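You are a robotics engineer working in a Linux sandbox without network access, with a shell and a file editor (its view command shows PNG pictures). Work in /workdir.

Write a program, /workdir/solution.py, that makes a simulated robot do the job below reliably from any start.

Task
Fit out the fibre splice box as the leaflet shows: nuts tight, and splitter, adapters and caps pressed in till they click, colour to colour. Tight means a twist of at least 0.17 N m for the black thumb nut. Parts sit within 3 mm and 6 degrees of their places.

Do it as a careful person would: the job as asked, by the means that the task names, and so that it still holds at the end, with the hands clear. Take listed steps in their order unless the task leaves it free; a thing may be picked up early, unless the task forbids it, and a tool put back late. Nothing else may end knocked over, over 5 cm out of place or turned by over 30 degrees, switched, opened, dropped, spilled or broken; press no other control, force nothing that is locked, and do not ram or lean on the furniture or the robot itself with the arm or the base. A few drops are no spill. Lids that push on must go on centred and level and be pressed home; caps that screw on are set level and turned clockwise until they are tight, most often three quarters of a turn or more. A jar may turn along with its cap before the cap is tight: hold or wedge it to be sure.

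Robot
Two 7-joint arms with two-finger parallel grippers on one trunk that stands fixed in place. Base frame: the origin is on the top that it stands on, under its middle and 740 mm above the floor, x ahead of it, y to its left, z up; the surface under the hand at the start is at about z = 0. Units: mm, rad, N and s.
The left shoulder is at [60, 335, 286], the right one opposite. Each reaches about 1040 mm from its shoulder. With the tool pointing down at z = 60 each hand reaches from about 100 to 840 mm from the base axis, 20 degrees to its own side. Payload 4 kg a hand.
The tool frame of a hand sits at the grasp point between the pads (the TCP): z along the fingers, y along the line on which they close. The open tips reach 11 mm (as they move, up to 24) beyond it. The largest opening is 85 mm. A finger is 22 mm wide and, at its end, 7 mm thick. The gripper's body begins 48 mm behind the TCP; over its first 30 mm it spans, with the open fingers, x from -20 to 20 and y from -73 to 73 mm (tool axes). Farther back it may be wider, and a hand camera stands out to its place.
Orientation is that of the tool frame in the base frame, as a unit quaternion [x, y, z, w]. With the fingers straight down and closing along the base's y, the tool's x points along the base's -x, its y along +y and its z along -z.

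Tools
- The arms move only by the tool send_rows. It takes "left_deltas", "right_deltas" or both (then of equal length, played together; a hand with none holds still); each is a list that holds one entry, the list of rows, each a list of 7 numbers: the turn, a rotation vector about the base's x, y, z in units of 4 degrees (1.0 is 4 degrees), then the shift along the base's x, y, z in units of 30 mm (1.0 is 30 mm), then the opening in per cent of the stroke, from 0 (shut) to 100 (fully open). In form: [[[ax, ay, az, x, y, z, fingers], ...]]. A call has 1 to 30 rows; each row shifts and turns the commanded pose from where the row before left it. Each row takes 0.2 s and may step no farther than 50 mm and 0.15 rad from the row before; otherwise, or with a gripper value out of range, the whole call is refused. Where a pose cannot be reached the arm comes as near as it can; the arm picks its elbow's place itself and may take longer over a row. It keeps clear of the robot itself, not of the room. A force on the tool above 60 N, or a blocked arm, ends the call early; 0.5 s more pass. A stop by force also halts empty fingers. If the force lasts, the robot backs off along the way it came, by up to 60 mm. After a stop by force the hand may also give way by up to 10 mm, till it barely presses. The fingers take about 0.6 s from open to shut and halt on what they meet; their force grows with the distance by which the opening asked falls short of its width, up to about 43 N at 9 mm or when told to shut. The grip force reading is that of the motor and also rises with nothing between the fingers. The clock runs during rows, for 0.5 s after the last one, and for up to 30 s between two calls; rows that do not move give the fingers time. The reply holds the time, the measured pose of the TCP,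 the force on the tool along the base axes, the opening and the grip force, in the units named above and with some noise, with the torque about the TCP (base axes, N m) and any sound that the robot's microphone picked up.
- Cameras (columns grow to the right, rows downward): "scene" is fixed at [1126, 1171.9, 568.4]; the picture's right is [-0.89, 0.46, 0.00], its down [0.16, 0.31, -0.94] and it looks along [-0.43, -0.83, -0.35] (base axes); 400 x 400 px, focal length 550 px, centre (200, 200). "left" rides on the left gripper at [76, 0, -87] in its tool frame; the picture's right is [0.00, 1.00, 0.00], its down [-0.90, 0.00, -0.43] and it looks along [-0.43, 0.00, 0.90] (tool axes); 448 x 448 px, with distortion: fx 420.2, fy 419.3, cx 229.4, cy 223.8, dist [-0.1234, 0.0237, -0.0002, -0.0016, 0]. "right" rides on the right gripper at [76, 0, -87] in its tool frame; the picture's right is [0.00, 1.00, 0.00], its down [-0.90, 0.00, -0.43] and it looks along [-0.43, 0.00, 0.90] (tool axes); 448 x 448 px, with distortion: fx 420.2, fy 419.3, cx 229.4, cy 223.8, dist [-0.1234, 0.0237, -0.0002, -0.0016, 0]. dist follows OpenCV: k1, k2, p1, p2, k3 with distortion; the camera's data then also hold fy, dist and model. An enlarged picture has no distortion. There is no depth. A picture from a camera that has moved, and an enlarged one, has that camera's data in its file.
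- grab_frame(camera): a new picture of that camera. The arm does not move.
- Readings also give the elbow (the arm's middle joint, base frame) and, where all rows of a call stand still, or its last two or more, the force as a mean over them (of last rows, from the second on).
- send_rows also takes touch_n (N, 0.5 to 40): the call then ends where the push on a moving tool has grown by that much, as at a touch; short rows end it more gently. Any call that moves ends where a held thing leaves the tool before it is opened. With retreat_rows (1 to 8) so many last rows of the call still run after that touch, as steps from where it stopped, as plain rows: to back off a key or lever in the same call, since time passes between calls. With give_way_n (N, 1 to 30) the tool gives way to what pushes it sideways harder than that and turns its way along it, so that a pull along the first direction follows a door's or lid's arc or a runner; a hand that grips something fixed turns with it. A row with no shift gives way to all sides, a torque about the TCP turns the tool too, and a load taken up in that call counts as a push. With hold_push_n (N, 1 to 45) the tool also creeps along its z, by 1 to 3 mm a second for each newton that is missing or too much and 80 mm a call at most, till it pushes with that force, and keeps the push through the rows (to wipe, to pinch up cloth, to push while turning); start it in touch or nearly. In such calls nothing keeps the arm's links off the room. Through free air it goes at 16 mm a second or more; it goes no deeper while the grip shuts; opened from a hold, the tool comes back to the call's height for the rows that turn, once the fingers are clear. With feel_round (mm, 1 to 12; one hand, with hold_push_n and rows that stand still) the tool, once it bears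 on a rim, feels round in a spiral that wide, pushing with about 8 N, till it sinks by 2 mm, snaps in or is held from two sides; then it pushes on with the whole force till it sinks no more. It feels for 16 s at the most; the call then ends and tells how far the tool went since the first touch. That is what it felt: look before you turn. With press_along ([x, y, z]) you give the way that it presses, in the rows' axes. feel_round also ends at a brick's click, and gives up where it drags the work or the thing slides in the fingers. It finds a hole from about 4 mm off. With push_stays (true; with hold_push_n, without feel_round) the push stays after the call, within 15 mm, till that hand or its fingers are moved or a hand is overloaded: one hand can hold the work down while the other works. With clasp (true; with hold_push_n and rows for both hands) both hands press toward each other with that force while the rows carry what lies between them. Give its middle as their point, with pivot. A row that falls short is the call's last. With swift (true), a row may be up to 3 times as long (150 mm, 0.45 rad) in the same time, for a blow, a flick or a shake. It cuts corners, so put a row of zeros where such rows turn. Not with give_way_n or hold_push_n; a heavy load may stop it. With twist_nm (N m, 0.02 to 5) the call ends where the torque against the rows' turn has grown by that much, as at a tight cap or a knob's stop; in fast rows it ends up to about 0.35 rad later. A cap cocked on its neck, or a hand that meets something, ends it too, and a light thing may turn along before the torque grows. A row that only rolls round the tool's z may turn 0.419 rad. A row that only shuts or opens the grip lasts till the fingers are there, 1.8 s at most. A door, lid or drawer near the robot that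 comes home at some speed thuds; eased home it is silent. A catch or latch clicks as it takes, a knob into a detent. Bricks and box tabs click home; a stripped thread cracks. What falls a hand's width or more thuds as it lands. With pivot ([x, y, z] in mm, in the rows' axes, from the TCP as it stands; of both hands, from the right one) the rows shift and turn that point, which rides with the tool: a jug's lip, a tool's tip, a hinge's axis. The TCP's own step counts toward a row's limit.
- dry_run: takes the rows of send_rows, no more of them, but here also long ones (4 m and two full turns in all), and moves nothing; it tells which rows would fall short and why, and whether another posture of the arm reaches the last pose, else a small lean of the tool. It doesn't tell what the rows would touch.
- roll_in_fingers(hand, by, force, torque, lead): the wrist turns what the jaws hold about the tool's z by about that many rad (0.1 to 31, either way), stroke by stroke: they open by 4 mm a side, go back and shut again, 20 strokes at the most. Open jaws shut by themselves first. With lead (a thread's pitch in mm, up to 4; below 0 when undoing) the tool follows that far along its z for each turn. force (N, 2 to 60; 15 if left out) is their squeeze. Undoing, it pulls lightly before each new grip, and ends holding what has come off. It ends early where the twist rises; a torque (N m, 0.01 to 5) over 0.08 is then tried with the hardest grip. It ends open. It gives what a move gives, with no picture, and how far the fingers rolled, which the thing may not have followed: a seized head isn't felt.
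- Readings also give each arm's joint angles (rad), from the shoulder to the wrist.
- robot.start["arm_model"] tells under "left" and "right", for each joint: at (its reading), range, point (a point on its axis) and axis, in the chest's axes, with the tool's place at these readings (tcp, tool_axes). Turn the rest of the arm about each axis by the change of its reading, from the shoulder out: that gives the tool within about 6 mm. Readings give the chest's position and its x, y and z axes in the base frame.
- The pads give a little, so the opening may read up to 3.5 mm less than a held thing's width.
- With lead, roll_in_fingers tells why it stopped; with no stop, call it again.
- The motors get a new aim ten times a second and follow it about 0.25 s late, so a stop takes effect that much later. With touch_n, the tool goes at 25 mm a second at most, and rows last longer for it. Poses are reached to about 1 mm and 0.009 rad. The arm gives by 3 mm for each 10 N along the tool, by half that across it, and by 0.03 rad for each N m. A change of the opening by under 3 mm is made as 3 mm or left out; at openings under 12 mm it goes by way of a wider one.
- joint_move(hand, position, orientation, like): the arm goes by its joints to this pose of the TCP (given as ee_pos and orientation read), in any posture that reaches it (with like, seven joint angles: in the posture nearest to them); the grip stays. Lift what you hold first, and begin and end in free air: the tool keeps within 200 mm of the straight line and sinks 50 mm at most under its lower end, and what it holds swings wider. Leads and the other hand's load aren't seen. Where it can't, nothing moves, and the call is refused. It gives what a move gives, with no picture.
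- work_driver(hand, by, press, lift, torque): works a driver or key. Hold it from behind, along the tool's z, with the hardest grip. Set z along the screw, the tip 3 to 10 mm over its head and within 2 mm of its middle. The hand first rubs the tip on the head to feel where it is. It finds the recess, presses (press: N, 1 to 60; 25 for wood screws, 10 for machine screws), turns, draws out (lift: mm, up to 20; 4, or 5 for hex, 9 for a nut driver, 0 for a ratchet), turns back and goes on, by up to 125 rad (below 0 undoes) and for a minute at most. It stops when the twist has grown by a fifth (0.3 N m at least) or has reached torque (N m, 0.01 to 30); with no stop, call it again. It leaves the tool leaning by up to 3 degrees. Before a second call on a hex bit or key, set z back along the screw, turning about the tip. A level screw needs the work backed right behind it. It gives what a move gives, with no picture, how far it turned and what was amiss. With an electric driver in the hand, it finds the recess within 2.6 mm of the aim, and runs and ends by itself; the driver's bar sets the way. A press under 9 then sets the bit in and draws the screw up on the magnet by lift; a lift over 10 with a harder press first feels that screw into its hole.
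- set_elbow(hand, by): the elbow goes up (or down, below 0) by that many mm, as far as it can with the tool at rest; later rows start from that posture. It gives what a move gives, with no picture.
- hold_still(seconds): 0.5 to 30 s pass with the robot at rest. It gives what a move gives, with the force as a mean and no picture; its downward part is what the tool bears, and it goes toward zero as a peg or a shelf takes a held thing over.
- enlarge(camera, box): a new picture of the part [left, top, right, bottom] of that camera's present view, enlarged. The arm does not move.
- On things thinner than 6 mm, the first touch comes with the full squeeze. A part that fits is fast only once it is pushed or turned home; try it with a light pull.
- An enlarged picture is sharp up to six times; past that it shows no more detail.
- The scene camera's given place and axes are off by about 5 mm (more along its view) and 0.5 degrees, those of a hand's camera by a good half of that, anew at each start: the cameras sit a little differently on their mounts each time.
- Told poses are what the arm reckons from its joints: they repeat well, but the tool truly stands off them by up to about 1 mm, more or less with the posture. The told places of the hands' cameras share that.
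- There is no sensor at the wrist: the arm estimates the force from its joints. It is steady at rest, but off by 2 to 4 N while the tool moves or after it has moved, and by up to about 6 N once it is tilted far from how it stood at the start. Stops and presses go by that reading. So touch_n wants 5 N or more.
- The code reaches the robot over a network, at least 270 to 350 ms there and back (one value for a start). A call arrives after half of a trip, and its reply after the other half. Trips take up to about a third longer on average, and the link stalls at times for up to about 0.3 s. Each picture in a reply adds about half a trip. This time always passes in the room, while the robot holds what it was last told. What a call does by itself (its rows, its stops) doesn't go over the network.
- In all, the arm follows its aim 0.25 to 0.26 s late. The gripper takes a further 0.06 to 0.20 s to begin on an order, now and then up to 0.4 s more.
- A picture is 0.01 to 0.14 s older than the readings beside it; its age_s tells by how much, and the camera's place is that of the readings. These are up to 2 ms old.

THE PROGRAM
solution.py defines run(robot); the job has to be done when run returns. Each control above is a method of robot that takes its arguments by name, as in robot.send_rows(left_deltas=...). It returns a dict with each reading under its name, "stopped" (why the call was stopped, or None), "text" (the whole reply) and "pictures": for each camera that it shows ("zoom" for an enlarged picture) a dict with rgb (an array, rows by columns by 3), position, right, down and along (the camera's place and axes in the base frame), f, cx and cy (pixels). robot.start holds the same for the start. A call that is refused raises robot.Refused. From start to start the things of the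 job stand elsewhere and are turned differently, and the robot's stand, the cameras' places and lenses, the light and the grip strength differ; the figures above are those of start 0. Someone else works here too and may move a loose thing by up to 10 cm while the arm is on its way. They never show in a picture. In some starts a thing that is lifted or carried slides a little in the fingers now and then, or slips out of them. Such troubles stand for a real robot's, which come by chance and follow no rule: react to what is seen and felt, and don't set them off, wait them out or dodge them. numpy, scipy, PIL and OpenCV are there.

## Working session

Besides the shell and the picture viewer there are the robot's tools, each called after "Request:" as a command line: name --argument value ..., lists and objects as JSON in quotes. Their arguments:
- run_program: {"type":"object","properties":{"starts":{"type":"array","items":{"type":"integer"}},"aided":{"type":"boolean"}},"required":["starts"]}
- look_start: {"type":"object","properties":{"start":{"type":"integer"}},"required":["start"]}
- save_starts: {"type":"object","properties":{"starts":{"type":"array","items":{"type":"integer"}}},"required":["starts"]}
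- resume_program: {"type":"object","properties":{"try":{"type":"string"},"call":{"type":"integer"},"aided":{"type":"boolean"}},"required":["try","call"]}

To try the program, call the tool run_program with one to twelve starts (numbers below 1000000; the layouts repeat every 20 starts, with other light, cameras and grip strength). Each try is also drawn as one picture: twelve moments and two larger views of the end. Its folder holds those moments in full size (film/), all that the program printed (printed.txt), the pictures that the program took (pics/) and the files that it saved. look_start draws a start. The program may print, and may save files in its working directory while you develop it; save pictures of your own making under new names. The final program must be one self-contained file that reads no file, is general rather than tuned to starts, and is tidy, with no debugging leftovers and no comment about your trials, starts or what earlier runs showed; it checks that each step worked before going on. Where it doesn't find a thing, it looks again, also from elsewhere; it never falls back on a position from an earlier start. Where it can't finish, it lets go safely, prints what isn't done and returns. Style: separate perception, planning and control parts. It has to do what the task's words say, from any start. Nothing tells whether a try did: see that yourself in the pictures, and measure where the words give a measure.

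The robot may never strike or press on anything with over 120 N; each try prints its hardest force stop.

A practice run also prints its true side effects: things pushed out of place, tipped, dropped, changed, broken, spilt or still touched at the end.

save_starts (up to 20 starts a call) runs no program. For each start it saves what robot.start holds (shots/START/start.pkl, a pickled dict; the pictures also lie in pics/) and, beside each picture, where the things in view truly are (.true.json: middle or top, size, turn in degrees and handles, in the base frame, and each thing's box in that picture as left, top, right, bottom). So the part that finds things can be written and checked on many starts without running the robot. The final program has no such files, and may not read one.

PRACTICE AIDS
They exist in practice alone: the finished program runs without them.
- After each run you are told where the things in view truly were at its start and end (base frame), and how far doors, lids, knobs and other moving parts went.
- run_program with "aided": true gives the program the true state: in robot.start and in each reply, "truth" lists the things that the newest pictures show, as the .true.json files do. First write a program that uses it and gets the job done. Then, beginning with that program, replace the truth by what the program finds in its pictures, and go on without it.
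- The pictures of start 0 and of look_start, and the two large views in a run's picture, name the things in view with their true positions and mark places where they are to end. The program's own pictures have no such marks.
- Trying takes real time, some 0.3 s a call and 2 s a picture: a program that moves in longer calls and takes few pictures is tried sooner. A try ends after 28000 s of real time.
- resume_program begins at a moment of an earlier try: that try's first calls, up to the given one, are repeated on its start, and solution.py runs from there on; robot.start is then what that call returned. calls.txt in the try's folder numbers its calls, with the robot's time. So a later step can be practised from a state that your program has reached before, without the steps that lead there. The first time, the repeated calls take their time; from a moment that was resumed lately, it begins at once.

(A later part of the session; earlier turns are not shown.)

```bash
cd /workdir && cat src/30_planning.py
```

```text
# ======================================================================================
# Planning
# ======================================================================================

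@dataclass(eq=False)
class Step:
    """One part of the leaflet: where it goes in the box, and how it is fixed there."""
    shape: Shape
    seat: np.ndarray    # the part's pose in the box's frame
    entry: float        # how far above its seat the part first meets the box
    fixing: str = "lay"     # "lay", "press" or "screw"
    tight: float = 0    # how far above its seat it stops until it is pressed or screwed

    @property
    def inside(self):
        """The height above its seat below which the part has surely found its way in."""
        return self.tight + np.clip(0.6 * (self.entry - self.tight), 2, 3.5)


def leaflet():
    steps = [Step(CASSETTES[colour], shift(*STACK, z), STUD_TOP + 6 - z) for colour, z in (("blue", 26), ("orange", 38), ("green", 50))]
    steps += [Step(COVER, shift(*STACK, 58), 13)]
    steps += [Step(NUT, shift(*stud, 67), 9, "screw", 6.5) for stud in STUDS]
    steps += [Step(DRUM, shift(*PEG, FLOOR + 13), 18), Step(SPLITTER, shift(*CRADLE, FLOOR + 10), 5, "press", 1)]
    steps += [Step(GROMMET, shift(*notch, FLOOR + 13), 14) for notch in NOTCHES]
    steps += [Step(ADAPTERS[colour], shift(*port, PANEL_TOP + 6), 12, "press", 5) for colour, port in PORTS.items()]
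    return steps + [Step(CAPS[colour], shift(*port, PANEL_TOP + 20.5), 10.5, "press", 1.5) for colour, port in PORTS.items()]


# ---- What an arm can reach ----

class Reach:
    """An arm's kinematics with the elbow up, which is enough to tell the poses that it can take."""

    def __init__(self, start, hand):
        model = start["arm_model"][hand]
        chest = frame(np.array(start["chest axes"]).T, start["chest position"])
        chain = apply(chest, [*np.array(model["point"])[[1, 3, 5]], model["tcp"]])
        self.shoulder = chain[0]
        self.upper, self.fore, self.hand = np.linalg.norm(np.diff(chain, axis=0), axis=1)
        self.side = np.sign(self.shoulder[1])

    def joints(self, pose):
        """The angles of the shoulder's lift, the elbow, and the wrist's roll, bend and spin, or None."""
        x, y, z = apply(pose, (0, 0, -self.hand)) - self.shoulder
        cosine = (x * x + y * y + z * z - self.upper ** 2 - self.fore ** 2) / (2 * self.upper * self.fore)
        if abs(cosine) >= 1:
            return None
        elbow = math.acos(cosine)
        lift = math.atan2(math.hypot(x, y), z) - math.atan2(self.fore * math.sin(elbow), self.upper + self.fore * cosine)
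        forearm = twist([0, 0, 0, 0, 0, math.atan2(y, x)]) @ twist([0, 0, 0, 0, lift + elbow, 0])
        wrist = forearm[:3, :3].T @ pose[:3, :3]
        return (lift, elbow, math.atan2(wrist[1, 2], wrist[0, 2]), math.acos(np.clip(wrist[2, 2], -1, 1)),
                math.atan2(-wrist[2, 1], wrist[2, 0]))

    def strain(self, pose, spin_limit=2.65):
        """Zero for a pose that is easy to take, more near the joints' ends, and infinite beyond them."""
        joints = self.joints(pose)
        if joints is None:
            return math.inf
        lift, elbow, roll, bend, spin = joints
        spare = np.array([lift - 0.1, elbow - 0.3, 2.47 - elbow, 2.6 - abs(roll), bend - 0.2, 1.98 - bend, spin_limit - abs(spin)])
        return math.inf if spare.min() < 0 else float(np.maximum(0, 1 - spare / (0.2, 0.3, 0.15, 0.5, 0.3, 0.2, 0.6)).sum())

    def crossing(self, pose):
        """A cost for reaching over to the other arm's side, above all close by the trunk."""
        x, y = pose[0, 3], -self.side * pose[1, 3]
        return y / 600 + 6 * (y > 0.6 * x)

    def swing_and_yaw(self, pose, spin):
        """Splits a tool's turn into a lean and a yaw, and counts the yaw's full turns as the wrist's spin does."""
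        axis = np.cross((0, 0, -1), pose[:3, 2])
        swing = unit(axis) * math.radians(angle_between((0, 0, -1), pose[:3, 2]))
        yaw = heading(twist([0, 0, 0, *-swing])[:3, :3] @ -pose[:3, 0])
        expected = heading(apply(pose, (0, 0, -self.hand)) - self.shoulder) + 180 - math.degrees(spin)
        return np.r_[swing, yaw + 360 * round((expected - yaw) / 360)]


# ---- Keeping clear of things ----

class Room:
    """The things that are in the way, as a cloud of points."""

    def __init__(self, things):
        self.points = np.vstack([apply(thing.pose, thing.shape.skin) for thing in things])

    def clearance(self, thing, most=20):
        """About how near the thing comes to anything but the table, up to `most`."""
        points = apply(inverse(thing.pose), self.points)
        for solid in thing.shape.solids:
            low, high = solid.bounds
            near = points[np.all((points > low - most) & (points < high + most), axis=1)]
            if len(near):
                most = min(most, solid.depth(near).min())
            if most < 0:
                break
        return most


def gripper(pose, gap):
    return Thing(gripper_shape(round(gap)), pose)


def backed(pose, length):
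    """The tool pose drawn back along its fingers."""
    return pose @ shift(0, 0, -length)


# ---- Routes ----

ROW_SHIFT, ROW_TURN = 45, 8
CARRYING_SHIFT = 14     # a part is carried gently


def line(start, goal, row_shift=ROW_SHIFT):
    """The poses of a straight move, one for each row."""
    change = untwist(inverse(start) @ goal)
    count = max(1, math.ceil(distance(start, goal) / row_shift), math.ceil(math.degrees(np.linalg.norm(change[3:])) / ROW_TURN))
    return [start @ twist(change * k / count) for k in range(1, count + 1)]


def descent(goal, step, start):
    """The poses that lower a part from the height `start` to below its seat, slowly where it may meet something."""
    heights = [start]
    while heights[-1] > step.tight - 9:
        near = abs(heights[-1] - step.entry) < 3.5 or heights[-1] < step.tight + 5
        heights.append(heights[-1] - (1.5 if near else 4))
    return [raised(goal, height) for height in heights[1:]]


def routes(reach, start, spin, goal, carried, room, pace):
    """Ways from one pose in free air to another, the lowest first. `carried` are the things in the tool's frame."""
    def clearance(pose):
        return min(min(room.clearance(thing), lowest(thing)) for thing in (item.at(pose @ item.pose) for item in carried))

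    if reach.strain(goal, 2.9) == math.inf:
        return
    first, last = reach.swing_and_yaw(start, spin), reach.swing_and_yaw(goal, reach.joints(goal)[-1])
    needed = min(15, clearance(start) - 1, clearance(goal) - 1)
    turning = np.linalg.norm(np.degrees(last[:3] - first[:3])) + abs(last[3] - first[3])
    open_place = reach.shoulder[:2] + (420, -60 * reach.side)
    for height, detour in itertools.product((0, 130, 190, 260, 340), (False, True)):
        high = [at_height(pose, max(height, pose[2, 3])) for pose in (start, goal)]
        corners = [high[0][:3, 3], *[np.r_[open_place, max(high[0][2, 3], high[1][2, 3])]] * detour, high[1][:3, 3]]
        lengths = np.r_[0, np.cumsum(np.linalg.norm(np.diff(corners, axis=0), axis=1) + 1e-6)]
        shares = np.linspace(0, 1, max(math.ceil(lengths[-1] / pace), math.ceil(turning / ROW_TURN), 1) + 1)[1:]
        across = []
        for share in shares:
            place = [np.interp(share * lengths[-1], lengths, column) for column in np.transpose(corners)]
            *swing, yaw = first + share * (last - first)
            across.append(twist([*place, *swing]) @ fingers_down(0, 0, 0, yaw))
        rise = line(start, high[0], pace) + [high[0]] if distance(start, high[0]) > 1 else []
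        fall = [high[1]] + line(high[1], goal, pace) if distance(goal, high[1]) > 1 else []
        poses = rise + across + fall
        if all(reach.strain(pose, 4) < math.inf for pose in poses[2:]) and all(clearance(pose) >= needed for pose in poses):
            yield poses


# ---- Grips ----

@dataclass(eq=False)
class Grip:
    tool: np.ndarray    # the tool's pose in the part's frame
    width: float
    cost: float = 0.0
    may_lean: bool = True

    def lets_in(self, shape):
        """Whether the fingers point the way that the part goes into the box. A nut has to be on their very axis."""
        if shape is NUT:
            return self.tool[2, 2] < -0.999 and math.hypot(*self.tool[:2, 3]) < 1.8
        return self.tool[2, 2] < -0.97

    def turned(self, pose):
        return replace(self, tool=pose @ self.tool)

    def variants(self):
        """The grip leant about its closing line, with the finger tips no deeper than before, or set off along the pads."""
        tip = finger_reach(self.width)
        for degrees in (0, 10, -10, 20, -20, 30, -30, 40, -40) if self.may_lean else (0,):
            lean = shift(0, 0, tip - 11 * abs(math.sin(math.radians(degrees)))) @ turn("y", degrees) @ shift(0, 0, -tip)
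            yield replace(self, tool=self.tool @ lean, cost=self.cost + abs(degrees) / 8)
        for aside in (4, -4):
            yield replace(self, tool=self.tool @ shift(aside, 0, 0), cost=self.cost + 4)


X, Y, Z = np.eye(3)


def pinch(width, closing, approach, depth, middle=(0, 0, 0), cost=0.0, may_lean=True):
    """The two grips whose finger tips reach `depth` past `middle`, with the camera on either side."""
    origin = middle + approach * (depth - finger_reach(width))
    return [Grip(frame(np.c_[np.cross(y, approach), y, approach], origin), width, cost, may_lean) for y in (closing, -closing)]


def side_pinches(width, depth, pad_end):
    """Grips on a round part that lies on its side: one that leaves its top to the other hand, and a plain one."""
    return pinch(width, X, -Y, depth, Z * (pad_end - 11), may_lean=False) + pinch(width, X, -Y, depth, cost=0.5)


def cassette_grips():
    return [grip for offset in (0, -15, 15, -30, 30) for approach in (-Z, Z)
            for grip in pinch(56, Y, approach, 4, X * offset, abs(offset) / 15)]


GRIPS = {
    "cassette": cassette_grips(),
    "cover": pinch(12, Y, -Z, -3.5) + pinch(50, X, -Z, -3.5, cost=2),
    "nut": pinch(24, Y, -Z, 4.5) + pinch(24, Y, -Z, -0.5, cost=2) + side_pinches(24, 8, -1.5),
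    "drum": pinch(44, Y, -Z, 11) + pinch(44, Y, -Z, -2, cost=3) + side_pinches(44, 12, -1),
    "splitter": pinch(60, X, -Z, 1.5) + pinch(14, Y, -Z, 1.5, cost=1) + pinch(14, Y, Z, 7)
                + pinch(20, Z, Y, 4.5) + pinch(20, Z, -Y, 4.5) + pinch(60, X, Y, 4.5, cost=2) + pinch(60, X, -Y, 4.5, cost=2),
    "grommet": pinch(15, X, -Z, 7) + pinch(24, Y, -Z, -4.5, cost=1.5) + pinch(15, X, -Z, -3, cost=1.5)
               + pinch(24, Y, X, 5, Z * -11, may_lean=False) + pinch(15, X, -Y, 8, Z * -11, may_lean=False),
    "adapter": pinch(14, Y, -Z, -6.8, may_lean=False) + pinch(24.5, Y, -Z, 4, cost=2) + pinch(16, Y, Z, -6.8) + side_pinches(24.5, 8, 4.5)
               + pinch(35, Z, -Y, 4, cost=4),
    "cap": pinch(21, Y, -Z, 5.5) + pinch(21, Y, -Z, -0.5, cost=2) + pinch(21, Y, Z, -1.5) + side_pinches(21, 7, -1.5),
}


def spins(shape, step=15):
    """The turns about its z that leave a part looking the same."""
    return [turn("z", degrees) for degrees in range(0, 360, step if shape.round else 180)]


def grips_along(shape, direction, least_cosine):
    """The shape's grips whose fingers point about this way in its frame."""
    grips = []
    for grip in GRIPS[shape.kind]:
        if shape.round and abs(grip.tool[2, 2]) > 0.9:
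            grips += [grip.turned(turn("z", degrees)) for degrees in range(0, 180, 15)]
        elif shape.round:
            grips.append(grip.turned(turn("z", heading(direction) - heading(grip.tool[:3, 2]))))
        else:
            grips.append(grip)
    return [grip for grip in grips if grip.tool[:3, 2] @ direction > least_cosine]


def roomy_opening(room, tool, width, plays=(14, 10, 7)):
    """The opening at which the fingers best go round a part, and a cost for how tight that is."""
    best = (width + plays[-1], math.inf)
    if lowest(gripper(tool, width)) > 1.2 and room.clearance(gripper(tool, width), 1) > 0.3:
        for play in plays:
            clearance = min(room.clearance(gripper(pose, width + play), 8) for pose in (tool, backed(tool, 25)))
            cost = 3 / min(clearance, play / 2 - 1) - 0.5 if clearance > 0.3 else math.inf
            if cost < best[1]:
                best = (width + play, cost)
            if clearance >= play / 2 - 1:
                break
    return best


LOOK_BACK = 85      # how far the hand stands back from a grip to look at the part
LIFT = 55           # how far a part is first lifted
LOOK_HEIGHT = 125   # the TCP's height for a look at the box


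def placings(reach, room, seat, shape, grip):
    """The tool poses that put the held part on its seat, with their costs, the best first."""
    found = []
    for spin in spins(shape) if grip.lets_in(shape) else ():
        tool = seat @ spin @ grip.tool
        strain = reach.strain(tool) + reach.strain(at_height(tool, LOOK_HEIGHT))
        if strain < math.inf:
            found.append((strain + 0.1 * abs(reach.joints(tool)[-1]), tool))
    found.sort(key=lambda option: option[0])
    return ((cost, tool) for cost, tool in found if roomy_opening(room, tool, grip.width, (8,))[1] < 4)


def handover_grips(shape, grip):
    """The grips that the other hand can take on a held part, the best first."""
    giver = Room([gripper(grip.tool, grip.width)])
    found = []
    for other in GRIPS[shape.kind]:
        for option in [other.turned(spin) for spin in spins(shape, 90)[:2]] if shape.round else [other]:
            if option.tool[2, 2] < min(grip.tool[2, 2], 0) - 0.7:
                clearance = min(giver.clearance(gripper(backed(option.tool, back), option.width + 10), 2) for back in (0, 20, 50))
                crossed = abs(option.tool[:3, 1] @ grip.tool[:3, 1]) < 0.5
                if clearance > 0.8:
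                    found.append((option.cost + crossed + option.tool[:3, 0] @ -grip.tool[:3, 2] * 0.5, option))
    return [option for _, option in sorted(found, key=lambda pair: pair[0])]


def handover_poses(giver, taker, room, places, grip, other):
    """Poses of the part in which one arm can hand it to the other."""
    across, down = unit(grip.tool[:3, 2] - other.tool[:3, 2]), grip.tool[:3, 2] + other.tool[:3, 2]
    opposed = np.linalg.norm(down) < 0.3
    down = -grip.tool[:3, 0] if opposed else unit(down)
    axes = frame(np.c_[np.cross(-giver.side * across, -down), -giver.side * across, -down])
    turns = [(0, pitch) for pitch in (90, -90, 45, -45)] if opposed else [(0, 0), (20, 0), (-20, 0), (0, -20)]
    for place, (yaw, pitch) in itertools.product(places, turns):
        pose = shift(*place) @ shift(0, 0, 70 * opposed) @ turn("z", yaw) @ turn("y", pitch) @ inverse(axes)
        tools = [(reach, backed(pose @ hold.tool, back)) for reach, hold in ((giver, grip), (taker, other)) for back in (0, LOOK_BACK)]
        if all(reach.strain(tool) < 0.8 for reach, tool in tools) and \
                all(min(room.clearance(gripper(tool, 70)), lowest(gripper(tool, 70))) >= 15 for _, tool in tools):
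            yield pose


@dataclass(eq=False)
class Pick:
    hand: str
    grip: Grip
    tool: np.ndarray
    opening: float

    def resembles(self, other, degrees):
        turned = np.linalg.norm(untwist(inverse(self.tool) @ other.tool)[3:])
        return self.hand == other.hand and distance(self.tool, other.tool) < 20 and turned < math.radians(degrees)


def picks(thing, seat, reaches, room, poses):
    """The ways to pick a part up, the best first. `poses` tells where the hands are."""
    down = thing.pose[:3, :3].T @ -Z
    queue = []
    for plain in grips_along(thing.shape, down, 0.85):
        for grip in plain.variants():
            tool = thing.pose @ grip.tool
            tool = raised(tool, max(0, max(lowest(thing), 0) + 2 - lowest(gripper(tool, grip.width))))
            for hand, reach in reaches.items():
                cost = grip.cost + reach.strain(tool) + reach.strain(backed(tool, LOOK_BACK))
                cost += angle_between(poses[hand][:3, 0], tool[:3, 0]) / 360 + reach.crossing(tool)
                if cost < math.inf:
                    queue.append((cost, len(queue), False, Pick(hand, replace(grip, tool=inverse(thing.pose) @ tool), tool, 0)))
    heapq.heapify(queue)
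    while queue:
        cost, number, rated, pick = heapq.heappop(queue)
        if rated:
            yield pick
            continue
        pick.opening, tightness = roomy_opening(room, pick.tool, pick.grip.width)
        if tightness < math.inf:
            if next(placings(reaches[pick.hand], room, seat, thing.shape, pick.grip), None) is None:
                cost += 2 if handover_grips(thing.shape, pick.grip) else 5
            heapq.heappush(queue, (cost + tightness, number, True, pick))


def free_places(table, room, reach):
    """Points on bare table in easy reach, the roomiest first."""
    points = np.array([(x, y * reach.side, 0) for x in range(330, 640, 20) for y in range(-120, 420, 20)], float)
    outer = cv2.distanceTransform(table.top, cv2.DIST_L2, 3) * table.STEP
    gaps = cKDTree(room.points[:, :2]).query(points[:, :2])[0]
    rooms = np.minimum(gaps, outer[table.cells(points)] - 15)
    merit = np.minimum(rooms, 70) - 0.08 * np.linalg.norm(points[:, :2] - (480, 150 * reach.side), axis=1)
    return [points[k] for k in np.argsort(-merit) if rooms[k] > 25]


def settings_down(reach, room, places, shape, grip):
    """Poses in which the held part can be set down on the table, upright where the grip allows it."""
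    rests = [(rest, spin) for rest in shape.rests for spin in spins(shape, 5)]
    rest, spin = min(rests, key=lambda pair: (pair[0] @ pair[1] @ grip.tool)[2, 2] - 0.1 * (pair[0] is UPRIGHT))
    lying = resting(shape, rest @ spin)
    for place in places[:60]:
        poses = [shift(*place) @ turn("z", yaw) @ lying for yaw in range(0, 360, 30)]
        for pose in sorted(poses, key=lambda pose: reach.strain(pose @ grip.tool)):
            tool = pose @ grip.tool
            if reach.strain(tool) + reach.strain(raised(tool, LOOK_BACK)) < 1.5 and room.clearance(Thing(shape, pose)) >= 18 \
                    and room.clearance(gripper(tool, grip.width + 14)) > 6:
                yield pose
```

```bash
cd /workdir && sed -n 1,320p src/40_control.py
```

```text
# ======================================================================================
# Control
# ======================================================================================

FULL_GAP = 85.2
TOUCH = 8           # N
HARDEST = 48        # N
GIVE = 0.4          # mm that the arm gives for each N, at the least
THREAD = 1.1        # mm that a nut sinks in a turn
PATIENCE = 7        # tries at one step
TWISTS = (0.22, 0.3)    # N m: to run a nut down, and then to make sure of it


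class Trouble(Exception):
    """Something did not go as planned; the step may be tried again."""


class Lost(Trouble):
    """A thing is no longer where it was last known to be."""

    def __init__(self, thing, how):
        super().__init__(f"the {thing.shape.name} {how}")
        self.thing = thing


def around(thing, margin):
    """The corners of a block that holds the thing with a margin."""
    low, high = thing.shape.corners.min(axis=0) - margin, thing.shape.corners.max(axis=0) + margin
    return apply(thing.pose, list(itertools.product(*zip(low, high))))


class Arm:
    """One arm with its gripper and camera, and what it holds. `aim` is the pose that it was last told."""

    def __init__(self, robot, readings, hand):
        self.robot, self.readings, self.hand = robot, readings, hand
        self.reach, self.camera = Reach(robot.start, hand), Camera()
        self.lens = robot.start["pictures"][hand]
        axes = np.array([self.lens[name] for name in ("right", "down", "along")]).T
        self.mount = inverse(self.pose) @ frame(axes, self.lens["position"])
        self.aim, self.opening = self.pose, self.gap
        self.shape = self.grip = None
        self.snapped = False    # whether a snap has been heard since this was last cleared

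    def reading(self, name):
        return np.array(self.readings[f"{self.hand}_{name}"], float)

    @property
    def pose(self):
        return frame(Rotation.from_quat(self.reading("orientation")).as_matrix(), self.reading("ee_pos"))

    @property
    def gap(self):
        return float(self.reading("finger_gap"))

    @property
    def held(self):
        return Thing(self.shape, self.pose @ inverse(self.grip.tool))

    @property
    def body(self):
        return gripper(self.pose, self.grip.width - 1 if self.grip else self.gap)

    def call(self, control, **arguments):
        try:
            reply = getattr(self.robot, control)(**arguments)
        except self.robot.Refused as refusal:
            raise Trouble(f"the robot refused {control}: {refusal}") from refusal
        self.readings.update(reply)
        self.snapped |= "snap" in reply["text"]
        return reply

    # ---- Moving ----

    def rows(self, poses):
        rows = []
        for before, after in zip([self.aim, *poses], poses):
            change = Rotation.from_matrix(after[:3, :3] @ before[:3, :3].T).as_rotvec(degrees=True)
            rows.append([*(change / 4).tolist(), *((after - before)[:3, 3] / 30).tolist(), 100 * min(self.opening / FULL_GAP, 1)])
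        return {f"{self.hand}_deltas": [rows]}

    def can_follow(self, poses):
        some = poses[::-math.ceil(len(poses) / 30)][::-1]
        try:
            return "fall short" not in self.robot.dry_run(**self.rows(some))["text"]
        except self.robot.Refused:
            return False

    def send(self, poses, **options):
        """Moves through the poses and gives the last reply. Any stop but an asked-for touch is trouble."""
        for first in range(0, len(poses), 30):
            some = poses[first:first + 30]
            reply = self.call("send_rows", **self.rows(some), **options)
            touched = "as much as was asked" in (reply["stopped"] or "")
            fault = "out of reach" if "out of reach" in reply["text"] else not touched and reply["stopped"]
            if touched:
                self.aim = at_height(some[-1], self.pose[2, 3]) if some[-1][2, 2] < -0.99 else self.pose
            else:
                self.aim = self.pose if fault else some[-1]
            self.check_hold()
            if fault:
                raise Trouble(f"the {self.hand} arm {fault}")
            if touched:
                break
        return reply

    def glide(self, poses):
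        """Moves through free air, and learns from where it arrives how far the arm stands off its aim."""
        self.send(poses + poses[-1:])
        self.aim = self.aim @ twist(0.5 * untwist(inverse(self.aim) @ self.pose))

    def move(self, goal, row_shift=25):
        self.glide(line(self.aim, goal, row_shift))

    def feel(self, poses, touch=TOUCH):
        """Moves through the poses, and tells whether the tool met something on the way. It is left unloaded."""
        met = self.send(poses + poses[-1:], touch_n=touch)["stopped"]
        if not met and self.pose[2, 3] > self.aim[2, 3] + 3:
            met = self.send([at_height(self.aim, self.pose[2, 3])])
        return bool(met)

    def press(self, lowest_height):
        """Pushes down harder and harder, until something snaps or the tool has sunk below a height.

        Under load the arm also strays outward, which would cock the part, so the aim follows the sideways force."""
        start, place = self.aim, self.pose[:3, 3]
        inward = unit((self.reach.shoulder - place) * (1, 1, 0))
        for _ in range(24):
            force = self.reading("wrist_force")
            if self.snapped or self.pose[2, 3] < lowest_height or force[2] > HARDEST:
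                break
            down = min(4, GIVE * (HARDEST + 6 - force[2]))
            aside = 0.15 * down * inward + 0.3 * force + 0.3 * (place - self.pose[:3, 3])
            self.send(line(self.aim, shift(*aside[:2], -down) @ self.aim, 3))
        self.send(line(self.aim, at_height(start, self.pose[2, 3]), 10))

    def withdraw(self, height):
        """Draws the hand out from among the things, along its fingers or else straight up."""
        length = min(height - self.aim[2, 3], 100)
        for goal in (backed(self.aim, length), raised(self.aim, length), backed(self.aim, length / 2)) if length > 5 else ():
            if goal[2, 3] > self.aim[2, 3] - 5 and self.can_follow(line(self.aim, goal)):
                self.move(goal)
                return

    # ---- Holding ----

    def set_opening(self, opening):
        self.opening = opening
        self.send([self.aim])

    def fits(self, grip, tolerance):
        return abs(self.gap + 0.8 - grip.width) < tolerance

    def check_hold(self):
        if self.shape and not self.fits(self.grip, 4):
            lost, self.shape, self.grip = self.held, None, None
            raise Lost(lost, "left the fingers")

    def take(self, thing, grip):
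        """Shuts the fingers on a part; tells whether it is between them, and else opens them again."""
        opening = self.opening
        self.set_opening(0)
        if self.fits(grip, 2.5):
            self.shape, self.grip = thing.shape, replace(grip, tool=inverse(thing.pose) @ self.pose)
        else:
            self.set_opening(opening)
        return self.shape is not None

    def let_go(self, play=8):
        width, self.shape, self.grip = self.grip.width, None, None
        self.set_opening(width + play)

    # ---- Looking ----

    def look(self, points=None):
        """A view of the camera's whole field, or enlarged to these points."""
        size = self.lens["rgb"].shape[0]
        box = [0, 0, size, size]
        if points is not None:
            local = apply(inverse(self.pose @ self.mount @ self.camera.correction), points)
            flat = local[:, :2] / np.maximum(local[:, 2:], 1)
            flat *= 1 + self.lens.get("dist", [0])[0] * np.minimum((flat ** 2).sum(axis=1, keepdims=True), 1)
            pixels = flat * self.lens["f"] + (self.lens["cx"], self.lens["cy"])
            side = int(np.clip(np.ptp(pixels, axis=0).max(), 80, size))
            left, top = np.clip((pixels.min(axis=0) + pixels.max(axis=0) - side) / 2, 0, size - side).astype(int).tolist()
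            box = [left, top, left + side, top + side]
        return View(self.robot.enlarge(camera=self.hand, box=box)["pictures"]["zoom"], self.camera, self.body)

    def measure_held(self, tolerance=2.2):
        """Finds where the part sits in the fingers, which has to be about where it was thought to sit."""
        thing = fit_held(self.look(around(self.held, 12)), self.held, self.pose)
        if thing is None or has_slid(self.held, thing, tolerance):
            raise Trouble(f"the {self.shape.name} has slid in the fingers")
        self.grip = replace(self.grip, tool=inverse(thing.pose) @ self.pose)


class Bench:
    """The two arms, what is known of the things on the table, and the moves that find them."""

    # Places and headings for a look over the table, as for the left hand; each survey takes the next set.
    SURVEYS = (((390, 100, 180), (340, 30, 90), (590, 30, 90), (600, 300, 90), (450, 330, 150)),
               ((330, 230, 200), (420, 120, 130), (520, 0, 60), (660, 130, 90), (560, 400, 120), (360, 400, 170)))

    def __init__(self, robot):
        readings = dict(robot.start)
        self.arms = {hand: Arm(robot, readings, hand) for hand in HANDS}
        self.surveys = itertools.cycle(self.SURVEYS)
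        self.box = self.table = None
        self.fixtures, self.stock = [], []
        self.fitted = []    # in the box's frame

    def other(self, arm):
        return next(other for other in self.arms.values() if other is not arm)

    def contents(self):
        return [item.at(self.box.pose @ item.pose) for item in self.fitted]

    def known(self):
        return [self.box, *self.contents(), *self.fixtures]

    def room(self, without=None):
        return Room([thing for thing in self.known() + self.stock if thing is not without])

    # ---- Getting about ----

    def route(self, arm, goal, opening=None, beside=False, then=()):
        """A way to a pose in free air from which the arm can go on through the poses `then`, or None.

        Unless the hands are to meet, the other one first makes room."""
        other = self.other(arm)
        if not beside and distance(other.pose, self.parking(other)) > 20:
            self.park(other)
        carried = [gripper(np.eye(4), max(arm.gap, opening or 0))]
        if arm.shape:
            carried.append(Thing(arm.shape, inverse(arm.grip.tool)))
        things = [other.body] + (self.known() + self.stock if self.box else [])
        ways = routes(arm.reach, arm.aim, arm.reading("joint angles")[6] * arm.reach.side, goal, carried, Room(things),
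                      CARRYING_SHIFT if arm.shape else ROW_SHIFT)
        return next((poses for poses in itertools.islice(ways, 4) if arm.can_follow([*poses, *then])), None)

    def try_travel(self, arm, goal, opening=None, beside=False, then=()):
        poses = self.route(arm, goal, opening, beside, then)
        if poses:
            arm.opening = opening or arm.opening
            arm.glide(poses + [goal])
        return bool(poses)

    def travel(self, arm, goal, opening=None, beside=False):
        if not self.try_travel(arm, goal, opening, beside):
            raise Trouble(f"the {arm.hand} hand found no way to {goal[:3, 3].round()}")

    @staticmethod
    def parking(arm):
        return fingers_down(470, 480 * arm.reach.side, 320, 120 * arm.reach.side)

    def park(self, arm):
        self.travel(arm, self.parking(arm), beside=True)

    # ---- Looking ----

    def view_from(self, arm, x, y, z, yaw):
        return [arm.look()] if self.try_travel(arm, fingers_down(x, y, z, yaw), FULL_GAP) else []

    def survey(self, wanted):
        """Looks over the whole table for the box, the fixtures and the wanted shapes."""
        for arm in self.arms.values():
            if self.box is None:
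                arm.move(at_height(arm.aim, 340), ROW_SHIFT)
        places = next(self.surveys)
        views = [view for arm in self.arms.values() for x, y, yaw in places
                 for view in self.view_from(arm, x, y * arm.reach.side, 340, yaw * arm.reach.side)]
        for arm in self.arms.values():
            own = [view for view in views if view.camera is arm.camera]
            if own:
                arm.camera.table_hue = table_hue(own)
        box = find_box(views, self.fitted)
        if box is None:
            raise Trouble("the box was not found")
        self.box = box
        if self.table is None:
            self.learn_bench(views)
        self.stock = take_stock(views, TableMap(views), wanted, self.known())

    def learn_bench(self, views):
        """Finds the fixtures in the first survey, and sets the cameras right by the box."""
        board = find_board(TableMap(views), self.box)
        if board is None:
            self.box = None
            raise Trouble("the leaflet's board was not found")
        self.fixtures = [board]
        for arm in reversed(self.arms.values()):
            self.calibrate(arm)
        self.table = TableMap(views)
        board = find_board(self.table, self.box) or board
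        self.fixtures = [thing for thing in (board, find_rack(self.table, views, self.box, board)) if thing]

    def calibrate(self, arm):
        (x, y), side = self.box.pose[:2, 3], arm.reach.side
        views = [view for dx, dy, z, yaw in ((40, 50, 190, 70), (40, -50, 190, 70), (0, 0, 160, 160), (20, 0, 190, 250))
                 for view in self.view_from(arm, x + dx, y + dy * side, z, yaw * side)]
        box = learn_mount(arm.camera, views, self.box)
        if box is None:
            raise Trouble(f"the {arm.hand} camera did not see the box well")
        self.box = box

    def search(self, shape, place):
        """Looks for a part round about a place, and puts it back into the stock; tells whether it was found."""
        x, y = place[:2] * min(1, 650 / math.hypot(*place[:2]))
        arm, views = self.arms["left" if y > 0 else "right"], []
        for yaw in (60, 140, 220, 100, 20, 180):
            if len(views) < 3:
                views += self.view_from(arm, max(x, 300), y, 240, yaw * arm.reach.side)
        others = self.known() + self.stock
        found = take_stock(views, self.table, [shape], others) or [find_fallen(views, shape, others, np.r_[place[:2], 20], 160)]
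        self.stock += filter(None, found)
        return any(found)

    def inspect(self, arm, tool, thing):
        """Looks closely at a part from both sides of a grip; gives it as it is seen, or None."""
```

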